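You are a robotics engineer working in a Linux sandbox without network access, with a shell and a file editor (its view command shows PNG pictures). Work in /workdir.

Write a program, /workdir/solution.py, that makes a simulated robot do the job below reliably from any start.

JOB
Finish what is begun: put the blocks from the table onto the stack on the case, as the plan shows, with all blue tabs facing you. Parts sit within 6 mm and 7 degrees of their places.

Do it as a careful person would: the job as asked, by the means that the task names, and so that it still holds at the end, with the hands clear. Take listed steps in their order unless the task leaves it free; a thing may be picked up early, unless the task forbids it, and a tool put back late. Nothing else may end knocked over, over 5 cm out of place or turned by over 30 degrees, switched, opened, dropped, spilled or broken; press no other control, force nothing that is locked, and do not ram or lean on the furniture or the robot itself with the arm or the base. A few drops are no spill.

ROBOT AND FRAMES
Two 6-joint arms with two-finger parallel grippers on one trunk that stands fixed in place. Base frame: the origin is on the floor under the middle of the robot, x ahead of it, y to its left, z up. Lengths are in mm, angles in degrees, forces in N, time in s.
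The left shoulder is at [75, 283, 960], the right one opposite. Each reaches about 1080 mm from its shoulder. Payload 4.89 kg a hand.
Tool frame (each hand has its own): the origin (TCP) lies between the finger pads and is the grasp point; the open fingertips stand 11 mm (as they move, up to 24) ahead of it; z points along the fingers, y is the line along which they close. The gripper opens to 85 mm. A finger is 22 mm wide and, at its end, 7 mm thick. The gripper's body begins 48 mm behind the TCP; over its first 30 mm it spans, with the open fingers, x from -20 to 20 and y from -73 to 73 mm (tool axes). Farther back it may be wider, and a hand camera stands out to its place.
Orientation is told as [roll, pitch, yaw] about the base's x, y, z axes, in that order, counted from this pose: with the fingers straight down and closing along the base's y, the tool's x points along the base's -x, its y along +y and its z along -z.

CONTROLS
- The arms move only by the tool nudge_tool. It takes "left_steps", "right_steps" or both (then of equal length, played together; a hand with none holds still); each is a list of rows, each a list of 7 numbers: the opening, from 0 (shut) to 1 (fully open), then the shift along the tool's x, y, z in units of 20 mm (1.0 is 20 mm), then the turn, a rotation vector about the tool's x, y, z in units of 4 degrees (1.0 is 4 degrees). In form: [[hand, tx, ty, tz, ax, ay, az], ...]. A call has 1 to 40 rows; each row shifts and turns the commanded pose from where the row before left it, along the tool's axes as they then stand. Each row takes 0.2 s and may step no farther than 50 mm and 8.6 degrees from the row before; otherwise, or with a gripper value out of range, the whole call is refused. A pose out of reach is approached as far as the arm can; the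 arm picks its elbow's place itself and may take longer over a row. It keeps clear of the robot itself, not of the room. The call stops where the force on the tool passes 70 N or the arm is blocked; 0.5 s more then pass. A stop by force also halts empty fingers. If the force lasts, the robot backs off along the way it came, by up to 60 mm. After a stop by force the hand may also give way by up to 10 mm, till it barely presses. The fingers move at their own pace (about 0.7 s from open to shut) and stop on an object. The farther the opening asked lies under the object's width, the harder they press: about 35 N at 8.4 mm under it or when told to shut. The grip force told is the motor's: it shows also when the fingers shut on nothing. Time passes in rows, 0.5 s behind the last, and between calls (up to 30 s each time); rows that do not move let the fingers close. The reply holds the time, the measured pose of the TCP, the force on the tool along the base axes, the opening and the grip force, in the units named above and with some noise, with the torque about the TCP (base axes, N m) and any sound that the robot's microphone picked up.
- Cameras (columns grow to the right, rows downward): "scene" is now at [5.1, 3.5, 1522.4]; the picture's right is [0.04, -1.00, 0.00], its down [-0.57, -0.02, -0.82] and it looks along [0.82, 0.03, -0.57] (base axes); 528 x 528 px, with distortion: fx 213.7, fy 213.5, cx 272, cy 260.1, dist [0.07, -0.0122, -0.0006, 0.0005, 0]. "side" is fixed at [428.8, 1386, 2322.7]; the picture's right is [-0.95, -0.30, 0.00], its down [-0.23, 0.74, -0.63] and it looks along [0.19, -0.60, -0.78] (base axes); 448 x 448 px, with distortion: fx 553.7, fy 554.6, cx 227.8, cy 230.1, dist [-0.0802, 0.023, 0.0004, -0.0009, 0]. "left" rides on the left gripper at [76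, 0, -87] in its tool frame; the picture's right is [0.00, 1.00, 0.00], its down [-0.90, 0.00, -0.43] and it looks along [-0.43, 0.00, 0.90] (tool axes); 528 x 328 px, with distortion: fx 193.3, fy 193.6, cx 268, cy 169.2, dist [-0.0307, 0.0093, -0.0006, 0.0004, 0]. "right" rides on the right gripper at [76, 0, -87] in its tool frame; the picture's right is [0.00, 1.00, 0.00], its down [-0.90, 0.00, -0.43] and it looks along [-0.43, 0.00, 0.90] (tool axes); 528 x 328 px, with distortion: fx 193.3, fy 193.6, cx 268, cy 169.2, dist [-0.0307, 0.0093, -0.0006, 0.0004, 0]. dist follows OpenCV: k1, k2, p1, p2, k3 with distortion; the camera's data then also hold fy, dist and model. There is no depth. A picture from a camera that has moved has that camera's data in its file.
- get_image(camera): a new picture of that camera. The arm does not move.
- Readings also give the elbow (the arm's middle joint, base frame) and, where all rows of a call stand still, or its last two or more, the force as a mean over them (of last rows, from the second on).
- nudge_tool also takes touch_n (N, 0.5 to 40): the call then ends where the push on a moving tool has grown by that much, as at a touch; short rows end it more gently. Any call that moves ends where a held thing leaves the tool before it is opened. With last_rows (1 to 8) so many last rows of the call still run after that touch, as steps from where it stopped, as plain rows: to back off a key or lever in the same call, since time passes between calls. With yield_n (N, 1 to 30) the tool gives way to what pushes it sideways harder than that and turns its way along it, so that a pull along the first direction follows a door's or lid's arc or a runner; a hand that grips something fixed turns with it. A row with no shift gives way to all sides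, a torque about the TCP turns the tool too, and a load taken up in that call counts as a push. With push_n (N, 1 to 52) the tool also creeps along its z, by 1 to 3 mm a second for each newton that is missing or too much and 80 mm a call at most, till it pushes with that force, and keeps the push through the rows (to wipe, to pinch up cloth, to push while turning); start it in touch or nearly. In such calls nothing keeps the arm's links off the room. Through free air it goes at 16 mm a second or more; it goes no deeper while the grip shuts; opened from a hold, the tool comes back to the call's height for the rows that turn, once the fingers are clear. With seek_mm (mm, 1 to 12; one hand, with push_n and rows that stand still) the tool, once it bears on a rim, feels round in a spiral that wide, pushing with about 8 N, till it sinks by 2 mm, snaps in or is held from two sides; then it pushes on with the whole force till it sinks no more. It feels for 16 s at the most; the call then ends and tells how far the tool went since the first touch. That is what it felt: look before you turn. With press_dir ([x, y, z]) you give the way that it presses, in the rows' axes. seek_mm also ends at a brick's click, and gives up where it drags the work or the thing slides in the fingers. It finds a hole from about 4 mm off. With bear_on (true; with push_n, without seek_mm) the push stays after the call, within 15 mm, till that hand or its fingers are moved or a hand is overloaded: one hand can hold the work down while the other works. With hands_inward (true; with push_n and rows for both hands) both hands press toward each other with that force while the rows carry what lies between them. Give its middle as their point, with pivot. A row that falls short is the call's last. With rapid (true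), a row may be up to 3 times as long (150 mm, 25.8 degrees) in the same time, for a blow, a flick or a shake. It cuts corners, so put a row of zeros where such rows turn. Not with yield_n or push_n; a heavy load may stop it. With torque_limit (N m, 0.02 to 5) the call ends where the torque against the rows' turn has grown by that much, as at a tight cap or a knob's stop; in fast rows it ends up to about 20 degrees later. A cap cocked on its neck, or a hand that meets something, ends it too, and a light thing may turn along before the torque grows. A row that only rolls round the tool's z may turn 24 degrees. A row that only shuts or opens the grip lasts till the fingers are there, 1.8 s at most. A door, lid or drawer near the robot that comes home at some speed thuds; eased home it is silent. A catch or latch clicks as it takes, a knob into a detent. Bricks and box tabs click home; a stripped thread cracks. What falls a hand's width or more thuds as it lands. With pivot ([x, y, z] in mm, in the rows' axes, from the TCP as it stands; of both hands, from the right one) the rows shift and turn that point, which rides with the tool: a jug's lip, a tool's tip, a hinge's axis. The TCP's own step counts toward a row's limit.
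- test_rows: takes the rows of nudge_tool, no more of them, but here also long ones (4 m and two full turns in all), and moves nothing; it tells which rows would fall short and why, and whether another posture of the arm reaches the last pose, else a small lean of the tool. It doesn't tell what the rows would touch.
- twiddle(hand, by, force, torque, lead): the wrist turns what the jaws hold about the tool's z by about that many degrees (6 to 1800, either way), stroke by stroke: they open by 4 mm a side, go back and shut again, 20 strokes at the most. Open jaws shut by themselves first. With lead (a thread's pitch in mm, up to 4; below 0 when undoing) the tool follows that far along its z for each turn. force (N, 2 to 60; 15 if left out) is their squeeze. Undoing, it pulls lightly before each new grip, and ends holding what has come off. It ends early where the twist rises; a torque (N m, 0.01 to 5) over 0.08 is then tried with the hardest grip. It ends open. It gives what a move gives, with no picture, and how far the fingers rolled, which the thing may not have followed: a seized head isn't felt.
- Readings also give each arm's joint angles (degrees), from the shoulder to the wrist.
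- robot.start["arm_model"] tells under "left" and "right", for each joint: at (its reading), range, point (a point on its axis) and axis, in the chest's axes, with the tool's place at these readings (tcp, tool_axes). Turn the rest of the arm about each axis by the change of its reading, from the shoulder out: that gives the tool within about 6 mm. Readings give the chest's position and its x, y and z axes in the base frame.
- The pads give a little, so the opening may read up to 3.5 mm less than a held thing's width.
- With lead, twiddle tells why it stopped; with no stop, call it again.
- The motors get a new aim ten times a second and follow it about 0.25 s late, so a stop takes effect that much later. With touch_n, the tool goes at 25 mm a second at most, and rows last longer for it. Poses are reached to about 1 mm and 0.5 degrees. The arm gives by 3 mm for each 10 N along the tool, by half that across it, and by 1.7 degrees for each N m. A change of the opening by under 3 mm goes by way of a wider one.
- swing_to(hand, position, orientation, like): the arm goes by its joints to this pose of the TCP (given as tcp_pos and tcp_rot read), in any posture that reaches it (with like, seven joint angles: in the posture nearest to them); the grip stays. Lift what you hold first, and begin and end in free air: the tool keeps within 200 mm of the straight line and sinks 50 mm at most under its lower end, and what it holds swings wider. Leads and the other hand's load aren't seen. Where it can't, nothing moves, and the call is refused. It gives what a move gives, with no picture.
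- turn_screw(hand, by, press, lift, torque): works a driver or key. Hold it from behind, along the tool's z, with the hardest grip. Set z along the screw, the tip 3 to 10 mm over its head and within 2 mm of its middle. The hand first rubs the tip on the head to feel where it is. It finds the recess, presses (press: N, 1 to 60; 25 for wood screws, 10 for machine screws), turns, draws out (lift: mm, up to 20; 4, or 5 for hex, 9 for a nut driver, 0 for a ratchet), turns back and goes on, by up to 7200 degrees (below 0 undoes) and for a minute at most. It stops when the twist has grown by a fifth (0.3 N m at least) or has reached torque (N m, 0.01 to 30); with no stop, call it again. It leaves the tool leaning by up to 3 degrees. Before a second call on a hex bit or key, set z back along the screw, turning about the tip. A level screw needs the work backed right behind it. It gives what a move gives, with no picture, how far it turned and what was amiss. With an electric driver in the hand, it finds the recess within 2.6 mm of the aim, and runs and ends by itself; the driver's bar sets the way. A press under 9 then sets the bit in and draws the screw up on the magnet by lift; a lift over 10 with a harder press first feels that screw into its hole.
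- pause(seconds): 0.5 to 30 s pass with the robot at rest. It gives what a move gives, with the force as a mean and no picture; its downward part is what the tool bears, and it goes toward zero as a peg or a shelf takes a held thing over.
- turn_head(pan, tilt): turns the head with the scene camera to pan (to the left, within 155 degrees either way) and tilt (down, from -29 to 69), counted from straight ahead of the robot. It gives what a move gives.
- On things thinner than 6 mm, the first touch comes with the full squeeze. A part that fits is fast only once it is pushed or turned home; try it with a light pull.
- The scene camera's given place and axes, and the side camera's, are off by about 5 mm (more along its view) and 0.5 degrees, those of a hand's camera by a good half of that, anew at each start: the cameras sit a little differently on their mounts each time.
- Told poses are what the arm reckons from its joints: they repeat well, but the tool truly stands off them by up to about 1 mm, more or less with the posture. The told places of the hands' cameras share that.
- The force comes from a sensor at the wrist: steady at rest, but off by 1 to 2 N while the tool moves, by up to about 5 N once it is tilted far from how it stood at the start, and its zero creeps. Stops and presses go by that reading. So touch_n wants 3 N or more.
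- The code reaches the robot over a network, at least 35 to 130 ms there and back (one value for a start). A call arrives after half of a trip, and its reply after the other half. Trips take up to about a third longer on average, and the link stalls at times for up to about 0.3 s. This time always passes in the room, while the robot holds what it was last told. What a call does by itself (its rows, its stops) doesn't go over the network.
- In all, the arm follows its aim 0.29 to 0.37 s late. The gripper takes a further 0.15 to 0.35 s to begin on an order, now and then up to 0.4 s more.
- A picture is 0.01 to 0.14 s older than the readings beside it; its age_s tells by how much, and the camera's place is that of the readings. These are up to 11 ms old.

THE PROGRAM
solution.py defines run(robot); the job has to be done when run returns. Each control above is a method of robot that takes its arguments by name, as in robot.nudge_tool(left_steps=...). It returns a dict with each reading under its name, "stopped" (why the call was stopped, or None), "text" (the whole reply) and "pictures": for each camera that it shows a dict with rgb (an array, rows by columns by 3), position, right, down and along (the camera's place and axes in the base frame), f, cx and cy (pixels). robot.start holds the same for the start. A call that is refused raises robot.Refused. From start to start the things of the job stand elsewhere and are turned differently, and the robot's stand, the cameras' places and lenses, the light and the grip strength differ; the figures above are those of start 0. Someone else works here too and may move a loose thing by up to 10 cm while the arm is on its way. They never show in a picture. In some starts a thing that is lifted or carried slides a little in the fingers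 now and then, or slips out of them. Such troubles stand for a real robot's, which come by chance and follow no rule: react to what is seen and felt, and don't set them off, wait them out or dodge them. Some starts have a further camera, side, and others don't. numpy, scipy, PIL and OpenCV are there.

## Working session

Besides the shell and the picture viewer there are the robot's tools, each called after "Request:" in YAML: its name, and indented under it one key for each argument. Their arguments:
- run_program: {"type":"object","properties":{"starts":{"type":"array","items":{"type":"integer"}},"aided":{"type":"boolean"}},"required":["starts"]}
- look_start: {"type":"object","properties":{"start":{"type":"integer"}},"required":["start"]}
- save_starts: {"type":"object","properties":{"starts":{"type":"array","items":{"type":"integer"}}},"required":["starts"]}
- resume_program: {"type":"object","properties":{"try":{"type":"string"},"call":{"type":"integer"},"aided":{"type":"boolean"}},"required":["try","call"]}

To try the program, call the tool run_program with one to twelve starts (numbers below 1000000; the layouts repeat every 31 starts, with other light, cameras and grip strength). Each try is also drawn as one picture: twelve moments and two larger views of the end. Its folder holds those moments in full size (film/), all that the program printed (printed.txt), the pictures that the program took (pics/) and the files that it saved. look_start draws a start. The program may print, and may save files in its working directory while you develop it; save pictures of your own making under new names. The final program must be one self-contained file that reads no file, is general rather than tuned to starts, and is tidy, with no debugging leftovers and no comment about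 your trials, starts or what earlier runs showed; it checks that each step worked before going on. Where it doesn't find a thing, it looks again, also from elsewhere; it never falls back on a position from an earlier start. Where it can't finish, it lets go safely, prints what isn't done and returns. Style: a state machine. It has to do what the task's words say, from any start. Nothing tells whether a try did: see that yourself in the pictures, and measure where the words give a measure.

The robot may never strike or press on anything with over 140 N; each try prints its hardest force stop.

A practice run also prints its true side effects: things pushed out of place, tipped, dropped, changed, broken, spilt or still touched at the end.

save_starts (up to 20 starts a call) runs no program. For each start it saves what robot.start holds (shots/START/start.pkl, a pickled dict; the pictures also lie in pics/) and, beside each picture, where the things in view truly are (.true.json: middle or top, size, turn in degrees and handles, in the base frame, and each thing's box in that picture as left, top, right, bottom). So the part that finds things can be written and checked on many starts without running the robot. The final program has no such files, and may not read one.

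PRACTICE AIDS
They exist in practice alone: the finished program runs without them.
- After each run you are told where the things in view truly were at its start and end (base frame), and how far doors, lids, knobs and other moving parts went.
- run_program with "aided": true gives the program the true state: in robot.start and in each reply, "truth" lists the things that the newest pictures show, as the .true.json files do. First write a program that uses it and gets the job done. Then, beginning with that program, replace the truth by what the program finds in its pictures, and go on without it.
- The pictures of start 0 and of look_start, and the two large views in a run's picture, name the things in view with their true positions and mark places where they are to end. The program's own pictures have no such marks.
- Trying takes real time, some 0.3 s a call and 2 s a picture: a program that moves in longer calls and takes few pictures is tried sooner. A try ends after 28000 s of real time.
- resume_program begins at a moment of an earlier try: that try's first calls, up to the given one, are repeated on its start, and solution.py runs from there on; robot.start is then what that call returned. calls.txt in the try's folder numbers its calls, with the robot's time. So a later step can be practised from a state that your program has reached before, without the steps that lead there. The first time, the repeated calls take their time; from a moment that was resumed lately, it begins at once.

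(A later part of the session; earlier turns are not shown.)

View /workdir/runs/027_start930008/film.png

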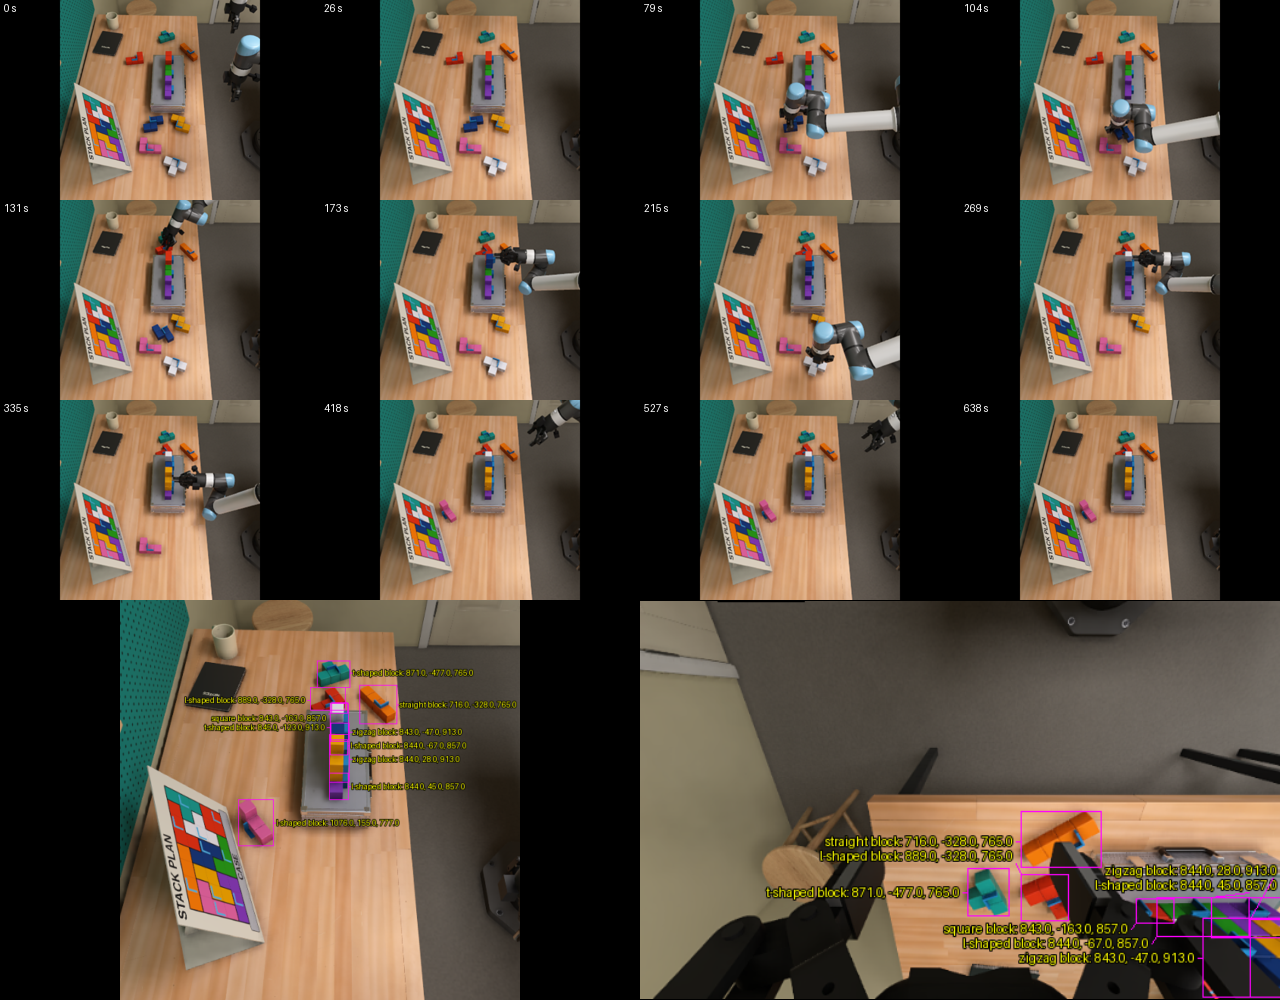

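```bash
cd /workdir; sed -n 1,420p solution.py
```

```text
"""Finish the stack of blocks on the case, as the plan on the board shows.

A state machine (class Job) reads the plan, finds the blocks with the hand cameras,
takes each one by its tab, stands it up and lowers it into its place.  A block that
is out of reach or does not lie tab up is first laid down again.

Units are mm, degrees and N; poses are 4x4 matrices in the base frame.  A block's
frame sits in the middle of its tab's cube: x to the plan's right, y to the plan's
top, z out along the tab.  The stack's frame has the same axes and sits in the
plan's lower left cell.
"""
import collections
import itertools

import cv2
import numpy as np
from scipy import ndimage
from scipy.linalg import block_diag
from scipy.sparse.csgraph import dijkstra
from scipy.spatial import ConvexHull
from scipy.spatial.transform import Rotation

# The blocks: cubes on a grid, one of them with an angled rib (the tab) on its face.
PITCH = 37.5
CUBE = 36.7
PLAY = PITCH - CUBE
RIB_HEIGHT = 13.3
RIB_THICK = 4.2
RIB_OUT = 17.6
RIB_END = 17.5

# The hand, in the tool frame.
FULL_OPEN = 85.0
FINGER_WIDTH = 22.0
CAMERA_MOUNT = np.array([[0.0, -0.9028, -0.4301, 76.0],
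                         [1.0, 0.0, 0.0, 0.0],
                         [0.0, -0.4301, 0.9028, -87.0],
                         [0.0, 0.0, 0.0, 1.0]])
DOWN = np.diag([-1.0, 1.0, -1.0])
UP = np.array([0.0, 0.0, 1.0])

# The fingertips aim so far into the face of a lying block, to get the whole rib between
# them, and stay so far from the face of a standing one.
TIP_MARGIN = 1.3

# Distances kept while handling a block.
HOVER = 45.0
LIFT = 45.0
BACK_OFF = 45.0


class Trouble(Exception):
    """A step did not have the result it should have."""


# ---------------------------------------------------------------- geometry

def frame(rot=np.eye(3), pos=(0, 0, 0)):
    pose = np.eye(4)
    pose[:3, :3], pose[:3, 3] = rot, pos
    return pose


def turn(axes, *angles):
    return Rotation.from_euler(axes, np.squeeze(angles), degrees=True).as_matrix()


def inv(pose):
    return np.linalg.inv(pose)


def apply(pose, points):
    return np.asarray(points) @ pose[:3, :3].T + pose[:3, 3]


def shifted(pose, by):
    return frame(pose[:3, :3], pose[:3, 3] + by)


def unit(v):
    return v / np.maximum(np.linalg.norm(v, axis=-1, keepdims=True), 1e-9)


def to_step(pose):
    """A pose as six numbers: shift and rotation vector."""
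    return np.r_[pose[:3, 3], Rotation.from_matrix(pose[:3, :3]).as_rotvec(degrees=True)]


def from_step(step):
    return frame(Rotation.from_rotvec(step[3:], degrees=True).as_matrix(), step[:3])


def apart(a, b):
    """Distance and angle between two poses."""
    step = to_step(inv(a) @ b)
    return np.linalg.norm(step[:3]), np.linalg.norm(step[3:])


def near(a, b, mm, degrees):
    distance, angle = apart(a, b)
    return distance <= mm and angle <= degrees


class Boxes:
    """Boxes in space: their middles, axes and half sizes."""

    def __init__(self, middle=(), half=(), axes=None):
        self.middle = np.array(middle, float).reshape(-1, 3)
        self.half = np.array(half, float).reshape(-1, 3)
        self.axes = np.tile(np.eye(3), (len(self.middle), 1, 1)) if axes is None else axes

    def __len__(self):
        return len(self.middle)

    def __add__(self, other):
        return Boxes(np.r_[self.middle, other.middle], np.r_[self.half, other.half],
                     np.concatenate([self.axes, other.axes]))

    def at(self, pose):
        return Boxes(apply(pose, self.middle), self.half, pose[:3, :3] @ self.axes)

    def points(self, steps=(-1, 1)):
        local = np.array(list(itertools.product(steps, repeat=3))) * self.half[:, None]
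        return (local @ self.axes.transpose(0, 2, 1) + self.middle[:, None]).reshape(-1, 3)

    def distance(self, points):
        """From each point to the nearest box."""
        local = (points - self.middle[:, None]) @ self.axes
        out = np.maximum(np.abs(local) - self.half[:, None], 0)
        return np.sqrt((out * out).sum(2).min(0, initial=1e12))

    def first_hit(self, origin, rays):
        """For each ray the first box that it meets (-1 for none) and how far away."""
        start = (origin - self.middle)[:, None] @ self.axes
        rate = 1 / (rays @ self.axes + 1e-12)
        mid, span = -start * rate, self.half[:, None] * np.abs(rate)
        enter, leave = (mid - span).max(2), (mid + span).min(2)
        enter = np.where((enter < leave) & (enter > 0), enter, np.inf)
        enter = np.vstack([np.full(len(rays), 1e9), enter])
        return enter.argmin(0) - 1, enter.min(0)


class Block:
    """A piece of the plan, and what is known of the real block."""

    def __init__(self, colour, cells, tab):
        self.colour, self.cells, self.tab = colour, sorted(cells), tab
        self.name = f"{colour} block of column {tab[0] + 1}, row {tab[1] + 1}"
        self.column = np.mean([c for c, _ in cells])
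        self.bottom = min(r for _, r in cells)
        self.cubes = np.array([[c - tab[0], r - tab[1], 0] for c, r in self.cells]) * PITCH
        self.middle = self.cubes.mean(0)
        along, across = (RIB_END - RIB_OUT) / 2, RIB_OUT - RIB_THICK / 2
        length, rise = RIB_END + RIB_OUT, (CUBE + RIB_HEIGHT) / 2
        self.body = Boxes(self.cubes, np.full(self.cubes.shape, CUBE / 2))
        self.ribs = Boxes([[along, across, rise], [-across, -along, rise]],
                          np.array([[length, RIB_THICK, RIB_HEIGHT],
                                    [RIB_THICK, length, RIB_HEIGHT]]) / 2)
        pairs = [(a, b) for a, b in itertools.combinations(self.cubes, 2)
                 if np.linalg.norm(a - b) < 1.1 * PITCH]
        self.filling = Boxes([(a + b) / 2 for a, b in pairs],
                             [(np.abs(a - b) + CUBE) / 2 for a, b in pairs])
        self.solid = self.ribs + self.filling
        self.corners = self.solid.points()
        self.skin = np.r_[self.body.points((-1, 0, 1)), self.ribs.points()]
        self.slot = frame(pos=(tab[0] * PITCH, tab[1] * PITCH, 0))
        self.steady = self.rests(margin=8)
        self.model = Model.of((self, frame()))
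        self.pose = None
        self.stacked = False

    def rests(self, margin=-1.0):
        """The rotations in which the block can lie on a level surface, tab up first.

        Its middle has to be over the outline of its support, by the margin."""
        normals = ConvexHull(self.corners).equations[:, :3]
        found = []
        for down in sorted(np.unique(normals.round(6) + 0, axis=0), key=lambda d: d[2]):
            rot = Rotation.align_vectors([-UP], [down])[0].as_matrix()
            points = (self.corners - self.middle) @ rot.T
            support = points[points[:, 2] < points[:, 2].min() + 0.01, :2]
            if ConvexHull(support).equations[:, 2].max() < -margin:
                found.append(rot)
        return found

    def lying(self, rot, spot, level):
        """The pose with this rotation, the middle over the spot and the foot at the level."""
        pos = np.r_[spot[:2], 0] - rot @ self.middle
        pos[2] = level - (self.corners @ rot[2]).min()
        return frame(rot, pos)

    def foot(self):
        return apply(self.pose, self.corners)[:, 2].min()

    def centre(self):
        return apply(self.pose, self.middle)


def fingertip(opening):
    """How far the fingertips stand ahead of the TCP; the fingers swing on 57 mm links."""
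    return np.sqrt(57.0 ** 2 - (opening / 2 - 6) ** 2) - 33.0


def hand_balls(opening):
    """Balls (x, y, z, radius) that fill the fingers, the gripper and its camera."""
    tip, inner = fingertip(opening), opening / 2
    balls = [(82, 0, -98, 30), (55, 0, -120, 22), (0, 0, -88, 40), (0, 0, -125, 44),
             (0, 0, -165, 44), (0, 0, -205, 44), (0, 0, -255, 50)]
    for side in (-1, 1):
        for x in (-7.5, 0, 7.5):
            balls += [(x, side * (inner + 3.5), tip - back, 3.5) for back in (3.5, 9)]
        for x in (-4, 4):
            balls += [(x, side * (inner + 7), tip - back, 7) for back in (15, 24, 33)]
        balls += [(0, side * (inner + 12), tip - 46, 12), (0, side * (inner + 20), tip - 62, 17),
                  (0, side * 9, tip - 50, 16), (0, side * 55, -78, 21), (0, side * 25, -68, 20)]
    return np.array(balls, float)


# ---------------------------------------------------------------- the arms

class Kinematics:
    """Closed-form model of one arm, elbow up.

    Joints: pan, shoulder, elbow, wrist pitch, wrist yaw and roll."""

    def __init__(self, model, chest):
        point, axis = np.array(model["point"]), np.array(model["axis"])
        side = axis[1]
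        self.base = point[0] + chest
        self.upper = np.linalg.norm(np.cross(point[3] - point[1], side))
        self.fore = np.linalg.norm(np.cross(point[4] - point[3], side))
        self.fore_aside = (point[4] - point[0]) @ side
        self.wrist_aside = (point[5] - point[0]) @ side
        self.link = abs((point[6] - point[5]) @ axis[5])
        self.hand = abs((model["tcp"] - point[5]) @ axis[6])
        limits = np.array(model["range"])[[0, 1, 3, 4, 5, 6]] + [3, -3]
        limits[0], limits[2, 0], limits[4] = (-80, 80), 14, (-70, 70)
        self.low, self.high = limits.T

    def joints(self, pose, slack=0.0):
        """The joint angles for a pose of the tool, or None if it is out of reach."""
        x, y, z = pose[:3, 3] - self.hand * pose[:3, 2] - self.base
        out = np.sqrt(max(x * x + y * y - self.wrist_aside ** 2, 1))
        pan = np.arctan2(y, x) - np.arctan2(self.wrist_aside, out)
        c, s = np.cos(pan), np.sin(pan)
        m = np.array([[c, s, 0], [-s, c, 0], [0, 0, 1]]) @ pose[:3, :3] @ DOWN
        pitch = -np.arctan2(m[0, 2], m[2, 2])
        out, z = out - self.link * np.cos(pitch), z - self.link * np.sin(pitch)
        bend = (out * out + z * z - self.upper ** 2 - self.fore ** 2) / (2 * self.upper * self.fore)
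        elbow = np.arccos(min(max(bend, -1), 1))
        shoulder = np.arctan2(out, z) - np.arctan2(self.fore * np.sin(elbow),
                                                   self.upper + self.fore * np.cos(elbow))
        q = np.degrees([pan, shoulder, elbow, shoulder + elbow + pitch,
                        np.arctan2(-m[1, 2], np.hypot(m[1, 0], m[1, 1])),
                        np.arctan2(m[1, 0], m[1, 1])])
        return q if ((q >= self.low - slack) & (q <= self.high + slack)).all() else None

    def forward(self, q):
        """The tool's pose, and balls that fill the forearm and the wrist."""
        shoulder, fore, pitch = np.radians([q[1], q[1] + q[2], q[3] - q[1] - q[2]])
        elbow = np.array([self.upper * np.sin(shoulder), self.fore_aside,
                          self.upper * np.cos(shoulder)])
        wrist = elbow + self.fore * np.array([np.sin(fore), 0, np.cos(fore)])
        knuckle = np.array([wrist[0], self.wrist_aside, wrist[2]])
        link = np.array([np.cos(pitch), 0, np.sin(pitch)])
        plane = frame(turn("z", q[0]), self.base)
        rot = turn("YXZ", -np.degrees(pitch), q[4], q[5]) @ DOWN
        pose = plane @ frame(rot, knuckle + self.link * link + self.hand * rot[:, 2])
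        middles = [*np.linspace(elbow, wrist, 9), wrist + 15 * unit(wrist - knuckle),
                   (wrist + knuckle) / 2, knuckle - 15 * link, knuckle + 45 * link]
        return pose, np.c_[apply(plane, middles), [65, 55] + [44] * 7 + [50, 44, 50, 44]]


class Room:
    """What a moving arm has to keep clear of: the table's level and boxes on it."""

    def __init__(self, level=-np.inf, boxes=Boxes()):
        self.level, self.boxes = level, boxes

    def clearance(self, balls):
        gap = np.minimum(self.boxes.distance(balls[:, :3]), balls[:, 2] - self.level)
        return (gap - balls[:, 3]).min()


class Arm:
    """One arm: its readings, its moves and its camera."""

    def __init__(self, robot, side, readings):
        self.robot, self.side, self.readings = robot, side, readings
        self.sign = 1 if side == "left" else -1
        self.model = Kinematics(robot.start["arm_model"][side], readings["chest position"])
        self.asked = FULL_OPEN
        self.mount = CAMERA_MOUNT
        self.gains = np.ones(3)
        self.load = None
        self.grasp = None

    @property
    def pose(self):
        return frame(turn("xyz", *self.readings[self.side + "_tcp_rot"]) @ DOWN,
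                     self.readings[self.side + "_tcp_pos"])

    @property
    def opening(self):
        return self.readings[self.side + "_opening"]

    @property
    def force(self):
        return np.array(self.readings[self.side + "_contact_force"])

    def look(self):
        self.rest(1)
        picture = self.robot.get_image(camera=self.side)["pictures"][self.side]
        return View(picture, self.pose, self.opening, self.mount, self.gains)

    def play(self, steps, **guard):
        """Run steps given in the tool's axes; tell why they were stopped, if they were."""
        rows = [[self.asked / FULL_OPEN, *map(float, s / [20, 20, 20, 4, 4, 4])] for s in steps]
        for first in range(0, len(rows), 40):
            reply = self.robot.nudge_tool(**{self.side + "_steps": rows[first:first + 40]}, **guard)
            self.readings.update(reply)
            if reply["stopped"]:
                return reply["stopped"]
        return None

    def rest(self, rows=3):
        """Stand still and return the mean force."""
        self.play(np.zeros((rows, 6)))
        return self.force

    def grip(self, opening):
        self.asked = float(opening)
        self.rest(4)

    def follow(self, poses, **guard):
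        return self.play([to_step(inv(a) @ b) for a, b in zip(poses, poses[1:])], **guard)

    def line(self, goal, pace=12.0, **guard):
        """Go straight to a pose, so many mm a row."""
        start = self.pose
        step = to_step(inv(start) @ goal)
        distance, angle = apart(start, goal)
        shares = np.linspace(0, 1, 2 + int(max(distance / pace, angle / 4)))
        return self.follow([start @ from_step(step * s) for s in shares], **guard)

    def shift(self, by, pace=12.0, **guard):
        return self.line(shifted(self.pose, by), pace, **guard)

    def settle(self, goal):
        """Take out what a move has left short of its goal."""
        for _ in range(3):
            if near(self.pose, goal, 0.4, 0.25):
                break
            self.line(goal, 4.0)

    def balls(self, q, opening, load=None):
        """Balls that fill the arm, the hand and its load (points in the tool frame)."""
        pose, arm = self.model.forward(q)
        hand = hand_balls(opening)
        if load is not None:
            hand = np.r_[hand, np.c_[load, np.zeros(len(load))]]
        return np.r_[arm, np.c_[apply(pose, hand[:, :3]), hand[:, 3]]]

    def clearance(self, poses, room, opening, load=None):
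        """The least clearance at these poses; below zero if one is out of reach."""
        joints = [self.model.joints(pose) for pose in poses]
        if any(q is None for q in joints):
            return -np.inf
        return min(room.clearance(self.balls(q, opening, load)) for q in joints)

    def sweep(self, a, b, mm, degrees):
        """Joint angles from a to b, so close that no step of the tool is longer."""
        count = 2
        while True:
            joints = np.linspace(a, b, count)
            poses = [self.model.forward(q)[0] for q in joints]
            longest = max(np.max(np.divide(apart(p, n), (mm, degrees)))
                          for p, n in zip(poses, poses[1:]))
            longest = max(longest, np.abs(joints[1] - joints[0]).max() / (1.5 * degrees))
            if longest <= 1:
                return joints
            count = int((count - 1) * longest) + 2

    def route(self, goal, room):
        """Corners of a clear way to the goal, in joint angles."""
        start = self.pose
        load = None if self.load is None else apply(inv(self.grasp), self.load.skin)
        opening = max(self.opening, self.asked)
        nodes = [self.model.joints(start, slack=360), self.model.joints(goal)]
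        if nodes[1] is None:
            raise Trouble(f"the {self.side} arm cannot reach its goal")
        margin = min([14.0] + [room.clearance(self.balls(q, opening, load)) - 2 for q in nodes])
        half = self.model.forward((nodes[0] + nodes[1]) / 2)[0]
        chord = frame(half[:3, :3], (start[:3, 3] + goal[:3, 3]) / 2)
        for pose, back, rise in itertools.product((start, goal, half, chord), (0, 50, 130),
                                                  (0, 40, 90, 150, 220, 300)):
            inward = unit((self.model.base - pose[:3, 3]) * [1, 1, 0])
            q = self.model.joints(shifted(pose, back * inward + rise * UP))
            if q is not None:
                nodes.append(q)
        marks = np.array([np.r_[self.model.forward(q)[0][:3, 3], q] for q in nodes])
        cost = np.linalg.norm(marks[:, None] - marks, axis=2) + 20
        clear = set()
        while True:
            before = dijkstra(cost, indices=1, return_predecessors=True)[1]
            if before[0] < 0:
                raise Trouble(f"no clear way for the {self.side} arm")
            way = [0]
            while way[-1] != 1:
                way.append(before[way[-1]])
            for a, b in set(zip(way, way[1:])) - clear:
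                if room.clearance(self.balls(nodes[b], opening, load)) < margin:
                    cost[b] = cost[:, b] = np.inf
                elif all(room.clearance(self.balls(q, opening, load)) >= margin
                         for q in self.sweep(nodes[a], nodes[b], 14, 6)):
                    clear.add((a, b))
                else:
                    cost[a, b] = cost[b, a] = np.inf
            if clear.issuperset(zip(way, way[1:])):
                return [nodes[i] for i in way]
```

```bash
cd /workdir; wc -l dev/p*.py; cat dev/build.sh; cat dev/p3.py
```

```text
  433 dev/p1.py
  318 dev/p2.py
  114 dev/p2b.py
  286 dev/p3.py
  191 dev/p3b.py
  362 dev/p4.py
    5 dev/probe.py
   16 dev/probe2.py
   14 dev/probe3.py
   14 dev/probe4.py
 1753 total
#!/bin/bash
cd /workdir/dev
if [ "$1" = final ]; then cat p1.py p2.py p2b.py p3.py p3b.py p4.py | grep -v '^ *DBG(' > ../solution.py
else cat p1.py p2.py p2b.py p3.py p3b.py p4.py harness.py > ../solution.py; fi
python -m py_compile ../solution.py && rm -rf ../__pycache__; wc -l ../solution.py


# ---------------------------------------------------------------- planning

# A block is set right if it is farther from its place than this (mm, degrees).
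CROOKED = (4.8, 5.5)

# A way to hold a block: the tool's pose in the block's frame, the width between the
# fingers, the opening to come with, and the point that they close on.
Grasp = collections.namedtuple("Grasp", "pose width opening point")

# One handling of a block: the tool takes it at the pose "entry" (in the block's frame)
# and lays it down at "target", or stacks it if that is None.
Move = collections.namedtuple("Move", "block arm grasp entry target")


def tab_grasps():
    """On the rib that ends up level, so that the pads bear the weight; the camera either side."""
    point = np.array([3.0, RIB_OUT - RIB_THICK / 2, CUBE / 2])
    return [Grasp(frame(turn("z", flip) @ DOWN, point + fingertip(RIB_THICK) * UP),
                  RIB_THICK, 18.0, point) for flip in (0, 180)]


def free_faces(block):
    """Each cube and direction in which fingers can close on that cube alone."""
    for cube, across in itertools.product(block.cubes, np.r_[np.eye(3), -np.eye(3)]):
        beside = np.linalg.norm(np.abs(block.cubes - cube) - PITCH * np.abs(across), axis=1)
        if beside.min() > 1 and (cube.any() or not across[2]):
            yield cube, across


def cube_grasps(block):
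    """On the middle of a cube, from all round."""
    grasps, angles = [], np.radians(range(0, 360, 10))
    for (cube, across), angle in itertools.product(free_faces(block), angles):
        ahead = np.cos(angle) * np.roll(across, 1) + np.sin(angle) * np.roll(across, 2)
        rot = np.c_[np.cross(across, ahead), across, ahead]
        grasps.append(Grasp(frame(rot, cube - (fingertip(CUBE) - 6) * ahead), CUBE, 62.0, cube))
    return grasps


def high_grasps(block):
    """Leaning holds on the upper part of a block that lies tab up: on a cube's rim or a rib."""
    sites = [(cube + (CUBE / 2 - 17) * UP, across, CUBE, 64.0)
             for cube, across in free_faces(block) if not across[2]]
    sites += [([4, RIB_OUT - RIB_THICK / 2, CUBE / 2 + 2], way * np.eye(3)[1], RIB_THICK, 24.0)
              for way in (1, -1)]
    sites += [([RIB_THICK / 2 - RIB_OUT, -4, CUBE / 2 + 2], way * np.eye(3)[0], RIB_THICK, 24.0)
              for way in (1, -1)]
    grasps, leans = [], np.radians(range(-45, 50, 5))
    for (point, across, width, opening), lean in itertools.product(sites, leans):
        ahead = np.sin(lean) * np.cross(across, UP) - np.cos(lean) * UP
        pos = point + FINGER_WIDTH / 2 * abs(np.sin(lean)) * UP - fingertip(width) * ahead
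        grasps.append(Grasp(frame(np.c_[np.cross(across, ahead), across, ahead], pos),
                            width, opening, np.array(point)))
    return grasps


def awkwardness(rot):
    """0 for a block lying tab up, 1 square on a side, 2 aslant on a side, 3 tab down."""
    if abs(rot[2, 2]) > 0.6:
        return 0 if rot[2, 2] > 0 else 3
    return 1 if np.abs(rot[2, :3]).max() > 0.97 else 2


def stacking_order(blocks):
    """The blocks from below and from the middle outward, each after all that it rests on."""
    middle, order, taken = np.mean([b.column for b in blocks]), [], set()
    while len(order) < len(blocks):
        ready = [b for b in blocks if b not in order
                 and all(r == 0 or (c, r - 1) in taken.union(b.cells) for c, r in b.cells)]
        if not ready:
            raise Trouble("the plan as read cannot be stacked")
        order.append(min(ready, key=lambda b: (b.bottom, abs(b.column - middle))))
        taken.update(order[-1].cells)
    return order


class World:
    """What has been seen so far, and the plans that follow from it."""

    def __init__(self, arms):
        self.arms = arms
        self.blocks = []
        self.stack = None
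        self.level = None
        self.board = Boxes()
        self.spots = np.zeros((0, 2))
        self.crowding = set()

    def loose(self):
        return [b for b in self.blocks if not b.stacked]

    def standing(self):
        return [b for b in self.blocks if b.stacked]

    def crooked(self):
        return [b for b in self.standing() if not near(
            b.pose @ frame(pos=b.middle), self.place(b) @ frame(pos=b.middle), *CROOKED)]

    def amiss(self):
        """The standing blocks that have to be set again: crooked, or too close for another."""
        return [b for b in self.standing() if b in self.crowding or b in self.crooked()]

    def beside(self, block):
        return [b for b in self.standing()
                if any((c + side, r) in b.cells for c, r in block.cells for side in (-1, 1))]

    def case_top(self):
        return self.stack[2, 3] - CUBE / 2

    def surface(self, spot):
        """The height of what lies under this spot: the case or the table."""
        on_case = self.case().distance(np.array([[*spot[:2], self.case_top()]]))[0] < 1
        return self.case_top() if on_case else self.level

    def case(self):
        """The case under the stack, and its handle."""
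        middle = max(c for b in self.blocks for c, _ in b.cells) * PITCH / 2
        half = (self.case_top() - self.level) / 2
        return Boxes([[middle, -CUBE / 2 - half, 0], [middle, -CUBE / 2 - half, 95]],
                     [[190, half, 96], [70, half / 2, 15]]).at(self.stack)

    def room(self, *without):
        if self.stack is None:
            return Room(boxes=self.board)
        boxes = self.board + self.case()
        for block in self.blocks:
            if block.pose is not None and block not in without:
                boxes += block.solid.at(block.pose)
        return Room(self.level, boxes)

    def move_stack(self, stack):
        for block in self.standing():
            block.pose = stack @ inv(self.stack) @ block.pose
        self.stack = stack

    def before(self, block):
        """The loose blocks that have to be stacked before this one."""
        return [b for b in self.blocks[:self.blocks.index(block)] if not b.stacked]

    def spread(self, block):
        """How far aside to set a block, to leave room for those that go in between two others."""
        gaps, taken = [], set()
        for other in self.blocks:
            if block.tab in taken:
                gaps += [c for c, r in other.cells
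                         if r == other.bottom and {(c - 1, r), (c + 1, r)} <= taken]
            taken.update(other.cells)
        away = block.column - np.mean(gaps) if gaps else 0.0
        return 1.2 * np.sign(away) + 0.15 * away

    def way_down(self, block):
        """The stages of a block's way into its place, each as (height, shift to the side).

        At each height the block comes to the top edge of a neighbour, and at zero to rest."""
        edges = []
        for (c, r), other in itertools.product(block.cells, self.standing()):
            places = apply(inv(self.stack) @ other.pose, other.cubes)[:, 0]
            edges += [((r2 - r + 1) * PITCH, c - c2, x - c2 * PITCH)
                      for (c2, r2), x in zip(other.cells, places) if abs(c2 - c) == 1 and r2 >= r
                      and (c2, r2 + 1) not in other.cells and (c, r - 1) not in block.cells]
        want, stages = self.spread(block), []
        low, high = want - 4, want + 4
        for height in sorted({edge[0] for edge in edges}, reverse=True):
            low = max([low] + [x - PLAY for h, side, x in edges if h == height and side > 0])
            high = min([high] + [x + PLAY for h, side, x in edges if h == height and side < 0])
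            lean = sum({side for h, side, _ in edges if h == height})
            stages.append((height, (low + high) / 2 + lean * abs(high - low) / 4))
        return stages + [(0.0, np.clip(want, low - PLAY / 2, high + PLAY / 2))]

    def place(self, block, height=0.0, aside=0.0):
        return self.stack @ block.slot @ frame(pos=(aside, height, 0))

    def reaches_place(self, block, arm, grasp):
        tool = self.place(block) @ grasp.pose
        poses = [tool, shifted(tool, 110 * UP), shifted(tool, -BACK_OFF * tool[:3, 2])]
        return arm.clearance(poses, self.room(*self.blocks), grasp.opening) > 4

    def stack_move(self, block, pose):
        """The move that takes a block lying at this pose to the stack when its turn has come."""
        if pose[2, 2] < 0.9 or self.in_the_way(block, pose):
            return None
        room, options = self.room(block), []
        for other in self.before(block):
            room.boxes += other.solid.at(self.place(other))
        inward = np.mean([b.column for b in self.blocks]) - block.tab[0]
        for arm, grasp in itertools.product(self.arms, tab_grasps()):
            tool = pose @ grasp.pose
            gap = arm.clearance([tool, shifted(tool, LIFT * UP)], room, grasp.opening)
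            if gap > 7 and self.reaches_place(block, arm, grasp):
                sees_stack = grasp.pose[0, 0] * inward > 0
                away = np.linalg.norm(tool[:3, 3] - arm.model.base)
                cost = away - 5 * min(gap, 20) - 40 * sees_stack
                entry = shifted(grasp.pose, -TIP_MARGIN * UP)
                options.append((cost, len(options), Move(block, arm, grasp, entry, None)))
        return min(options)[2] if options else None

    def straighten_move(self, block):
        """The move that takes a block by its tab where it stands in the stack."""
        arms = sorted(self.arms, key=lambda arm: -arm.sign * block.pose[1, 3])
        for arm, grasp in itertools.product(arms, tab_grasps()):
            if (arm.clearance([block.pose @ grasp.pose], self.room(block), grasp.opening) > -1
                    and self.reaches_place(block, arm, grasp)):
                return Move(block, arm, grasp, shifted(grasp.pose, TIP_MARGIN * UP), None)
        return None

    def in_the_way(self, block, pose):
        """Whether a block lying here hinders the stacking of those before it."""
        room = Room(boxes=block.solid.at(pose))
        for other in self.before(block):
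            place, grasp = self.place(other), tab_grasps()[0]
            gaps = [arm.clearance([place @ grasp.pose], room, grasp.opening) for arm in self.arms]
            gaps.append(room.boxes.distance(apply(place, other.skin)).min())
            if any(-np.inf < gap < 12 for gap in gaps):
                return True
        return False

    def holds(self, block, grasps, skews):
        """The ways to take a block with one of these grasps, the best first.

        The hand may come a little askew, since the block turns as the fingers close."""
        room, own, options = self.room(block), Room(boxes=block.solid.at(block.pose)), []
        for grasp, skew in itertools.product(grasps, skews):
            pivot = frame(pos=apply(block.pose, grasp.point))
            tool = pivot @ frame(turn("z", skew)) @ inv(pivot) @ block.pose @ grasp.pose
            if tool[2, 2] > -0.3:
                continue
            poses = [shifted(tool, -back * tool[:3, 2]) for back in (0, HOVER / 2, HOVER)]
            for arm in self.arms:
                gap = arm.clearance(poses + [shifted(tool, LIFT * UP)], room, grasp.opening)
                if gap > 4 and arm.clearance(poses, own, grasp.opening) > 1.5:
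                    cost = (60 * tool[2, 2] + abs(skew) - 2 * min(gap, 12)
                            + 0.2 * np.linalg.norm(grasp.point - block.middle)
                            + 0.02 * np.linalg.norm(tool[:3, 3] - arm.model.base)
                            + 0.03 * abs(arm.model.joints(tool)[5]))
                    move = Move(block, arm, grasp, inv(block.pose) @ tool, None)
                    options.append((cost, len(options), move))
        return [option[2] for option in sorted(options)]

    def free_pose(self, move, rest, ready):
        """A free pose on the table, resting so, at which this hold can leave its block.

        ready: the block has to go to the stack from there without more ado."""
        block, arm, grasp = move[:3]
        tool = block.lying(rest, (0, 0), self.level) @ grasp.pose
        balls = hand_balls(grasp.opening)
        lowest = (apply(tool, balls[:, :3])[:, 2] - balls[:, 3]).min()
        if tool[2, 2] > -0.4 or lowest < self.level + 4:
            return None
        room, here = self.room(block), block.centre()[:2]
        free = room.boxes.distance(np.c_[self.spots, np.full(len(self.spots), self.level + CUBE)])
        away = {a: np.linalg.norm(self.spots - a.model.base[:2], axis=1) for a in self.arms}
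        cost = np.linalg.norm(self.spots - here, axis=1) - 3 * np.minimum(free, 110)
        usable = (free > 70) & (away[arm] < 980) & (np.minimum(*away.values()) < 830)
        rots = [turn("z", yaw) @ rest for yaw in range(0, 360, 30)]
        for spot in self.spots[usable][np.argsort(cost[usable])][:40]:
            poses = [block.lying(rot, spot, self.level) for rot in rots]
            for pose in sorted(poses, key=lambda p: apart(p, block.pose)[1]):
                tool = pose @ grasp.pose
                ways = [tool, shifted(tool, LIFT * UP), shifted(tool, -HOVER * tool[:3, 2])]
                if (room.boxes.distance(apply(pose, block.skin)).min() > 25
                        and arm.clearance(ways, Room(boxes=room.boxes), grasp.opening) > 15
                        and arm.clearance(ways, room, grasp.opening) > 3
                        and (not ready or self.stack_move(block, pose))):
                    return pose
        return None

    def lay_move(self, holds, worst):
        """The first of these holds that can lay its block ready, or less awkwardly than this."""
        for aim, ready in [(0, True)] + [(aim, False) for aim in range(worst)]:
            for move in holds:
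                for rest in move.block.steady:
                    target = self.free_pose(move, rest, ready) if awkwardness(rest) == aim else None
                    if target is not None:
                        return move._replace(target=target)
        return None

    def relay_move(self, block):
        """A move that lays a block down better than it lies."""
        now = awkwardness(block.pose)
        choices = [(cube_grasps(block), (0,))]
        if now == 0:
            choices += [(high_grasps(block), skews) for skews in ((0, -8, 8), (-16, 16), (-24, 24))]
        moves = (self.lay_move(self.holds(block, *choice), now) for choice in choices)
        return next(filter(None, moves), None)
```

```bash
cd /workdir; cat dev/p4.py
```

```text
# ---------------------------------------------------------------- the job

# Where the left hand looks from (pitch, x, y, z), mirrored for the right one, and how
# these places shift (x, y, z) each time that something has not been found.
VIEWPOINTS = [(0, 700, 480, 1100), (-42, 880, 420, 1100), (-42, 860, 130, 1100),
              (0, 780, 130, 1100), (-40, 640, 110, 1080)]
VIEW_SHIFTS = [(0, 0, 0), (120, 50, -20), (-60, -70, 30), (60, 140, -30), (100, -110, 20)]
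PARKING = (0, 520, 520, 1080)

# How many troubles the job puts up with, and how often one block is handled at most.
MOST_TROUBLES = 14
MOST_MOVES = 9


def viewpoint(arm, pitch, x, y, z):
    return frame(turn("y", pitch) @ DOWN, (x, arm.sign * y, z))


class Job:
    """The state machine: each state does one step, checks it and returns the next state."""

    def __init__(self, robot):
        readings = dict(robot.start)
        self.failures = (Trouble, robot.Refused)
        self.arms = [Arm(robot, side, readings) for side in ("left", "right")]
        self.world = World(self.arms)
        self.views = {}
        self.move = None
        self.moves = collections.Counter()
        self.refused = set()
        self.troubles = 0
        self.fruitless = 0

    def run(self):
        state = self.survey
        while state is not None:
            try:
                state = state()
            except self.failures as trouble:
                print(f"{state.__name__}: {trouble}")
                self.troubles += 1
                state = self.recover if self.troubles <= MOST_TROUBLES + 2 else self.give_up

    # States

    def survey(self):
        """Look over the table with both hands, from other places each time."""
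        shift = VIEW_SHIFTS[self.fruitless % len(VIEW_SHIFTS)]
        self.fruitless += 1
        for arm in self.arms:
            self.views[arm] = self.look_from(arm, [viewpoint(arm, pitch, *np.add(place, shift))
                                                   for pitch, *place in VIEWPOINTS])
        return self.search if len(self.world.spots) else self.orient

    def orient(self):
        """Read the plan, and find the stack, the cameras' colour balance and the table."""
        world, views = self.world, sum(self.views.values(), [])
        blocks, world.board = read_plan(views)
        world.blocks = stacking_order(blocks)
        if not find_stack(world, views):
            raise Trouble("the stack is not to be seen")
        for arm in self.arms:
            arm.gains = find_gains(world, self.views[arm])
            for view in self.views[arm]:
                view.set_gains(arm.gains)
        world.level = find_level(world, views)
        return self.search

    def search(self):
        """Find every block, and the free places on the table."""
        world, views = self.world, sum(self.views.values(), [])
        track_stack(world, views, STANDING)
        check_stack(world, views)
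        if not world.standing():
            find_stack(world, views)
        for block in world.loose():
            block.pose = find_block(world, block, views)
        missing = [block.name for block in world.loose() if block.pose is None]
        if missing and self.fruitless < len(VIEW_SHIFTS):
            raise Trouble("not found: the " + "; the ".join(missing))
        feet = [block.foot() for block in world.loose() if block.pose is not None]
        if feet and not len(world.spots):
            world.level = np.median(feet)
        world.spots = find_spots(world, views)
        return self.choose

    def choose(self):
        """Decide on the next move: set a block right, lay one ready, or stack one."""
        world = self.world
        if self.troubles > MOST_TROUBLES:
            return self.give_up
        found = [b for b in world.loose() if b.pose is not None]
        moves = itertools.chain(
            (world.straighten_move(b) for b in world.amiss() if self.moves[b] < MOST_MOVES - 4),
            (world.relay_move(b) for b in found
             if self.moves[b] < MOST_MOVES - 1 and not world.stack_move(b, b.pose)),
            (world.stack_move(b, b.pose) for b in found
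             if self.moves[b] < MOST_MOVES and not world.before(b)))
        self.move = next(filter(None, moves), None)
        if self.move:
            return self.approach
        if not world.loose():
            return self.inspect
        return self.survey if self.fruitless < len(VIEW_SHIFTS) else self.give_up

    def approach(self):
        """Bring the hand before the block and see exactly how it lies."""
        block, arm, grasp, entry, _ = self.move
        planned = block.pose
        self.moves[block] += 1
        self.make_way(arm)
        arm.asked = grasp.opening
        arm.travel(planned @ entry @ frame(pos=(0, 0, -HOVER)), self.world.room())
        self.sight(arm, block)
        needed = not block.stacked or block in self.world.amiss()
        return self.take if needed and near(block.pose, planned, 9, 6) else self.choose

    def take(self):
        """Close the fingers on the block."""
        block, arm, grasp, entry, _ = self.move
        tool = block.pose @ entry
        if (arm.line(tool @ frame(pos=(0, 0, 10 - HOVER)), 5, touch_n=6)
                or arm.line(tool, 4, touch_n=6) and not near(arm.pose, tool, 4.5, 3)):
            raise Trouble(f"the fingers met something on their way to the {block.name}")
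        arm.grip(0)
        if not self.holding():
            arm.grip(grasp.opening)
            raise Trouble(f"the fingers missed the {block.name}")
        arm.load, arm.grasp = block, grasp.pose
        was_stacked, block.stacked = block.stacked, False
        return self.straighten if was_stacked else self.lift

    def lift(self):
        """Lift the block and see how it hangs; lay it down again if the hold is poor."""
        block, arm, grasp, _, target = self.move
        origin = block.pose
        arm.shift(LIFT * UP, 9)
        self.measure()
        if target is not None:
            return self.lay
        if near(arm.grasp, grasp.pose, 5, 10):
            return self.carry
        self.move = self.move._replace(target=origin)
        return self.lay

    def lay(self):
        """Lay the block down on the table."""
        world, (block, arm, grasp, _, target) = self.world, self.move
        room = world.room(block)
        for _ in range(3):
            hold = arm.grasp
            if target is None or arm.clearance([target @ hold], room, grasp.opening) < 2:
                move = world.lay_move([self.move._replace(grasp=grasp._replace(pose=hold))], 4)
                if move is None:
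                    print(f"lay: there is no place for the {block.name}")
                    return self.give_up
                target = move.target
            arm.travel(shifted(target @ hold, LIFT * UP), room)
            self.measure()
            if near(arm.grasp, hold, 4, 4):
                break
        tool = target @ arm.grasp
        arm.line(shifted(tool, (LIFT - 5) * UP))
        if not arm.line(shifted(tool, 6 * UP), 5, touch_n=5):
            arm.line(shifted(tool, -8 * UP), 1, touch_n=4)
        if self.holding() and arm.pose[2, 3] > tool[2, 3] + CUBE / 2:
            spot = apply(target, block.middle)[:2]
            world.spots = world.spots[np.linalg.norm(world.spots - spot, axis=1) > 100]
            raise Trouble(f"something lies where the {block.name} was to go")
        self.let_go(arm, grasp.opening)
        block.pose = target
        self.sight(arm, block)
        self.fruitless = 0
        return self.survey if self.move.target is None else self.choose

    def carry(self):
        """Stand the block up and bring it over its place."""
        world, (block, arm) = self.world, self.move[:2]
        height, aside = world.way_down(block)[0]
        arm.travel(world.place(block, height + 20, aside) @ arm.grasp, world.room(block))
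        return self.lower

    def lower(self):
        """Lower the block past its neighbours' edges, feeling for the gap if it lands on one."""
        block, arm = self.move[:2]
        stages, dodged = self.world.way_down(block), 0.0
        for (top, aside), (bottom, _) in zip(stages, stages[1:]):
            self.align(top + 7, aside + dodged)
            for dodge in (0, 0.9, -0.9, 1.8, -1.8, 2.8, -2.8):
                if dodge:
                    arm.shift(5 * UP)
                    self.align(self.height(), aside + dodged + dodge)
                if not arm.shift((bottom + 7 - self.height()) * UP, 2.5, touch_n=4):
                    dodged += dodge
                    break
            else:
                if block in self.refused:
                    self.world.crowding.update(self.world.beside(block))
                self.refused.add(block)
                raise Trouble(f"the {block.name} does not go into its place")
        self.align(4, stages[-1][1] + dodged / 2)
        return self.seat

    def straighten(self):
        """Raise a crooked block a little and bring it over its place."""
        self.move.arm.shift(2 * UP)
        self.align(2, self.world.way_down(self.move.block)[-1][1])
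        return self.seat

    def seat(self):
        """Go down in small steps until the stack bears the block."""
        block, arm = self.move[:2]
        hanging = arm.rest(4)[2]
        arm.shift((1.0 - self.height()) * UP, 1.5)
        while arm.rest()[2] - hanging < 2 and self.holding():
            if self.height() < -6:
                raise Trouble(f"nothing bears the {block.name}")
            arm.shift(-0.7 * UP)
        return self.release

    def release(self):
        """Let go, back off and see that the block stands."""
        block, arm = self.move[:2]
        block.pose, block.stacked = arm.pose @ inv(arm.grasp), True
        self.world.crowding.discard(block)
        self.let_go(arm, 13)
        self.sight(arm, block)
        self.fruitless = 0
        return self.choose

    def inspect(self):
        """Look at the whole stack from the front."""
        world = self.world
        x, y, _ = np.mean([block.centre() for block in world.blocks], 0)
        arm = self.arms[0 if y > 0 else 1]
        top = max(apply(block.pose, block.corners)[:, 2].max() for block in world.blocks)
        known = world.crooked()
        views = self.look_from(arm, [viewpoint(arm, -50, x - 130, arm.sign * y + aside, top + 30)
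                                     for aside in (-90, 0, 90)])
        track_stack(world, views)
        check_stack(world, views)
        return self.choose if world.loose() or set(world.crooked()) - set(known) else self.finish

    def recover(self):
        """Get the hand clear; lay down what it still holds, or else look again."""
        if self.move is None:
            return self.survey if self.fruitless < len(VIEW_SHIFTS) else self.give_up
        block, arm = self.move[:2]
        if arm.load and self.holding():
            boxes = self.world.room(block).boxes
            for _ in range(5):
                skin = apply(arm.pose @ inv(arm.grasp), block.skin)
                if min(boxes.distance(skin).min(), skin[:, 2].min() - self.world.level - CUBE) < 16:
                    arm.shift(25 * UP, 5, touch_n=10)
            self.move = self.move._replace(target=None)
            return self.lay
        if arm.load:
            print(f"the {block.name} has slipped out of the fingers")
            block.pose = None
        self.move = None
        self.let_go(arm, max(arm.asked, 13))
        return self.survey

    def give_up(self):
        """Set down what a hand still holds on whatever is under it."""
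        for arm in (arm for arm in self.arms if arm.load):
            try:
                arm.shift((self.world.level - arm.pose[2, 3]) * UP, 3, touch_n=4)
                self.let_go(arm, self.move.grasp.opening)
            except self.failures as trouble:
                print(f"give_up: {trouble}")
        return self.finish

    def finish(self):
        """Take the hands away and tell what is not done."""
        for arm in self.arms:
            try:
                self.make_way(arm)
            except self.failures as trouble:
                print(f"finish: {trouble}")
        undone = ([f"the {block.name} is not on the stack" for block in self.world.loose()]
                  + [f"the {block.name} stands crooked" for block in self.world.crooked()]
                  + ["the plan was not read"] * (not self.world.blocks))
        print("Not done: " + "; ".join(undone) if undone else "The stack stands as the plan shows.")

    # Steps that the states share

    def make_way(self, arm):
        """Park the other arm."""
        for other in self.arms:
            if other is not arm and not near(other.pose, viewpoint(other, *PARKING), 10, 4):
                other.travel(viewpoint(other, *PARKING), self.world.room())

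    def look_from(self, arm, poses):
        """Pictures from those of the poses that the open hand can get to."""
        self.make_way(arm)
        arm.asked, room, views = FULL_OPEN, self.world.room(), []
        for pose in poses:
            if arm.clearance([pose], room, FULL_OPEN) > 20:
                arm.travel(pose, room)
                views.append(arm.look())
        if views and arm.mount is CAMERA_MOUNT:
            arm.mount = find_mount(views)
            for view in views:
                view.set_mount(arm.mount)
        return views

    def sight(self, arm, block):
        """Measure the block that is before the empty hand."""
        world, views = self.world, [arm.look()]
        if block.stacked:
            block.stacked = False
            track_stack(world, views)
            block.stacked = True
            check_stack(world, views, [block])
        else:
            poses = [shifted(block.pose, (x, y, 0)) for x in (0, -8, 8) for y in (0, -8, 8)]
            pose, merit = refit(world, block, views, poses)
            DBG('sight', block.colour, pose is not None and to_step(inv(block.pose) @ pose), round(merit, 2))
            block.pose = pose if merit > GOOD else None
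        if block.pose is None:
            raise Trouble(f"the {block.name} is not where it was")

    def holding(self):
        arm = self.move.arm
        arm.rest(2)
        return abs(arm.opening - self.move.grasp.width) < 0.1 * self.move.grasp.width + 2.2

    def measure(self):
        """See how the block sits in the fingers, and return the picture."""
        block, arm = self.move[:2]
        if not self.holding():
            raise Trouble(f"the {block.name} is no longer held")
        view = arm.look()
        block.pose = find_hold(self.world, arm, view)
        arm.grasp = inv(block.pose) @ view.tool
        return view

    def height(self):
        """How far the held block is above its place."""
        block, arm = self.move[:2]
        return (arm.pose @ inv(arm.grasp))[2, 3] - self.world.place(block)[2, 3]

    def align(self, height, aside):
        """Measure the held block and the stack in one picture, and bring it over its place."""
        block, arm = self.move[:2]
        if not track_stack(self.world, [self.measure()]):
            raise Trouble("the stack is not where it was")
        arm.settle(self.world.place(block, height, aside) @ arm.grasp)

    def let_go(self, arm, opening):
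        arm.grip(opening)
        arm.load = None
        goal = arm.pose @ frame(pos=(0, 0, -BACK_OFF))
        if arm.clearance([goal], self.world.room(), opening) > 0:
            arm.line(goal, 9)


def run(robot):
    Job(robot).run()
```

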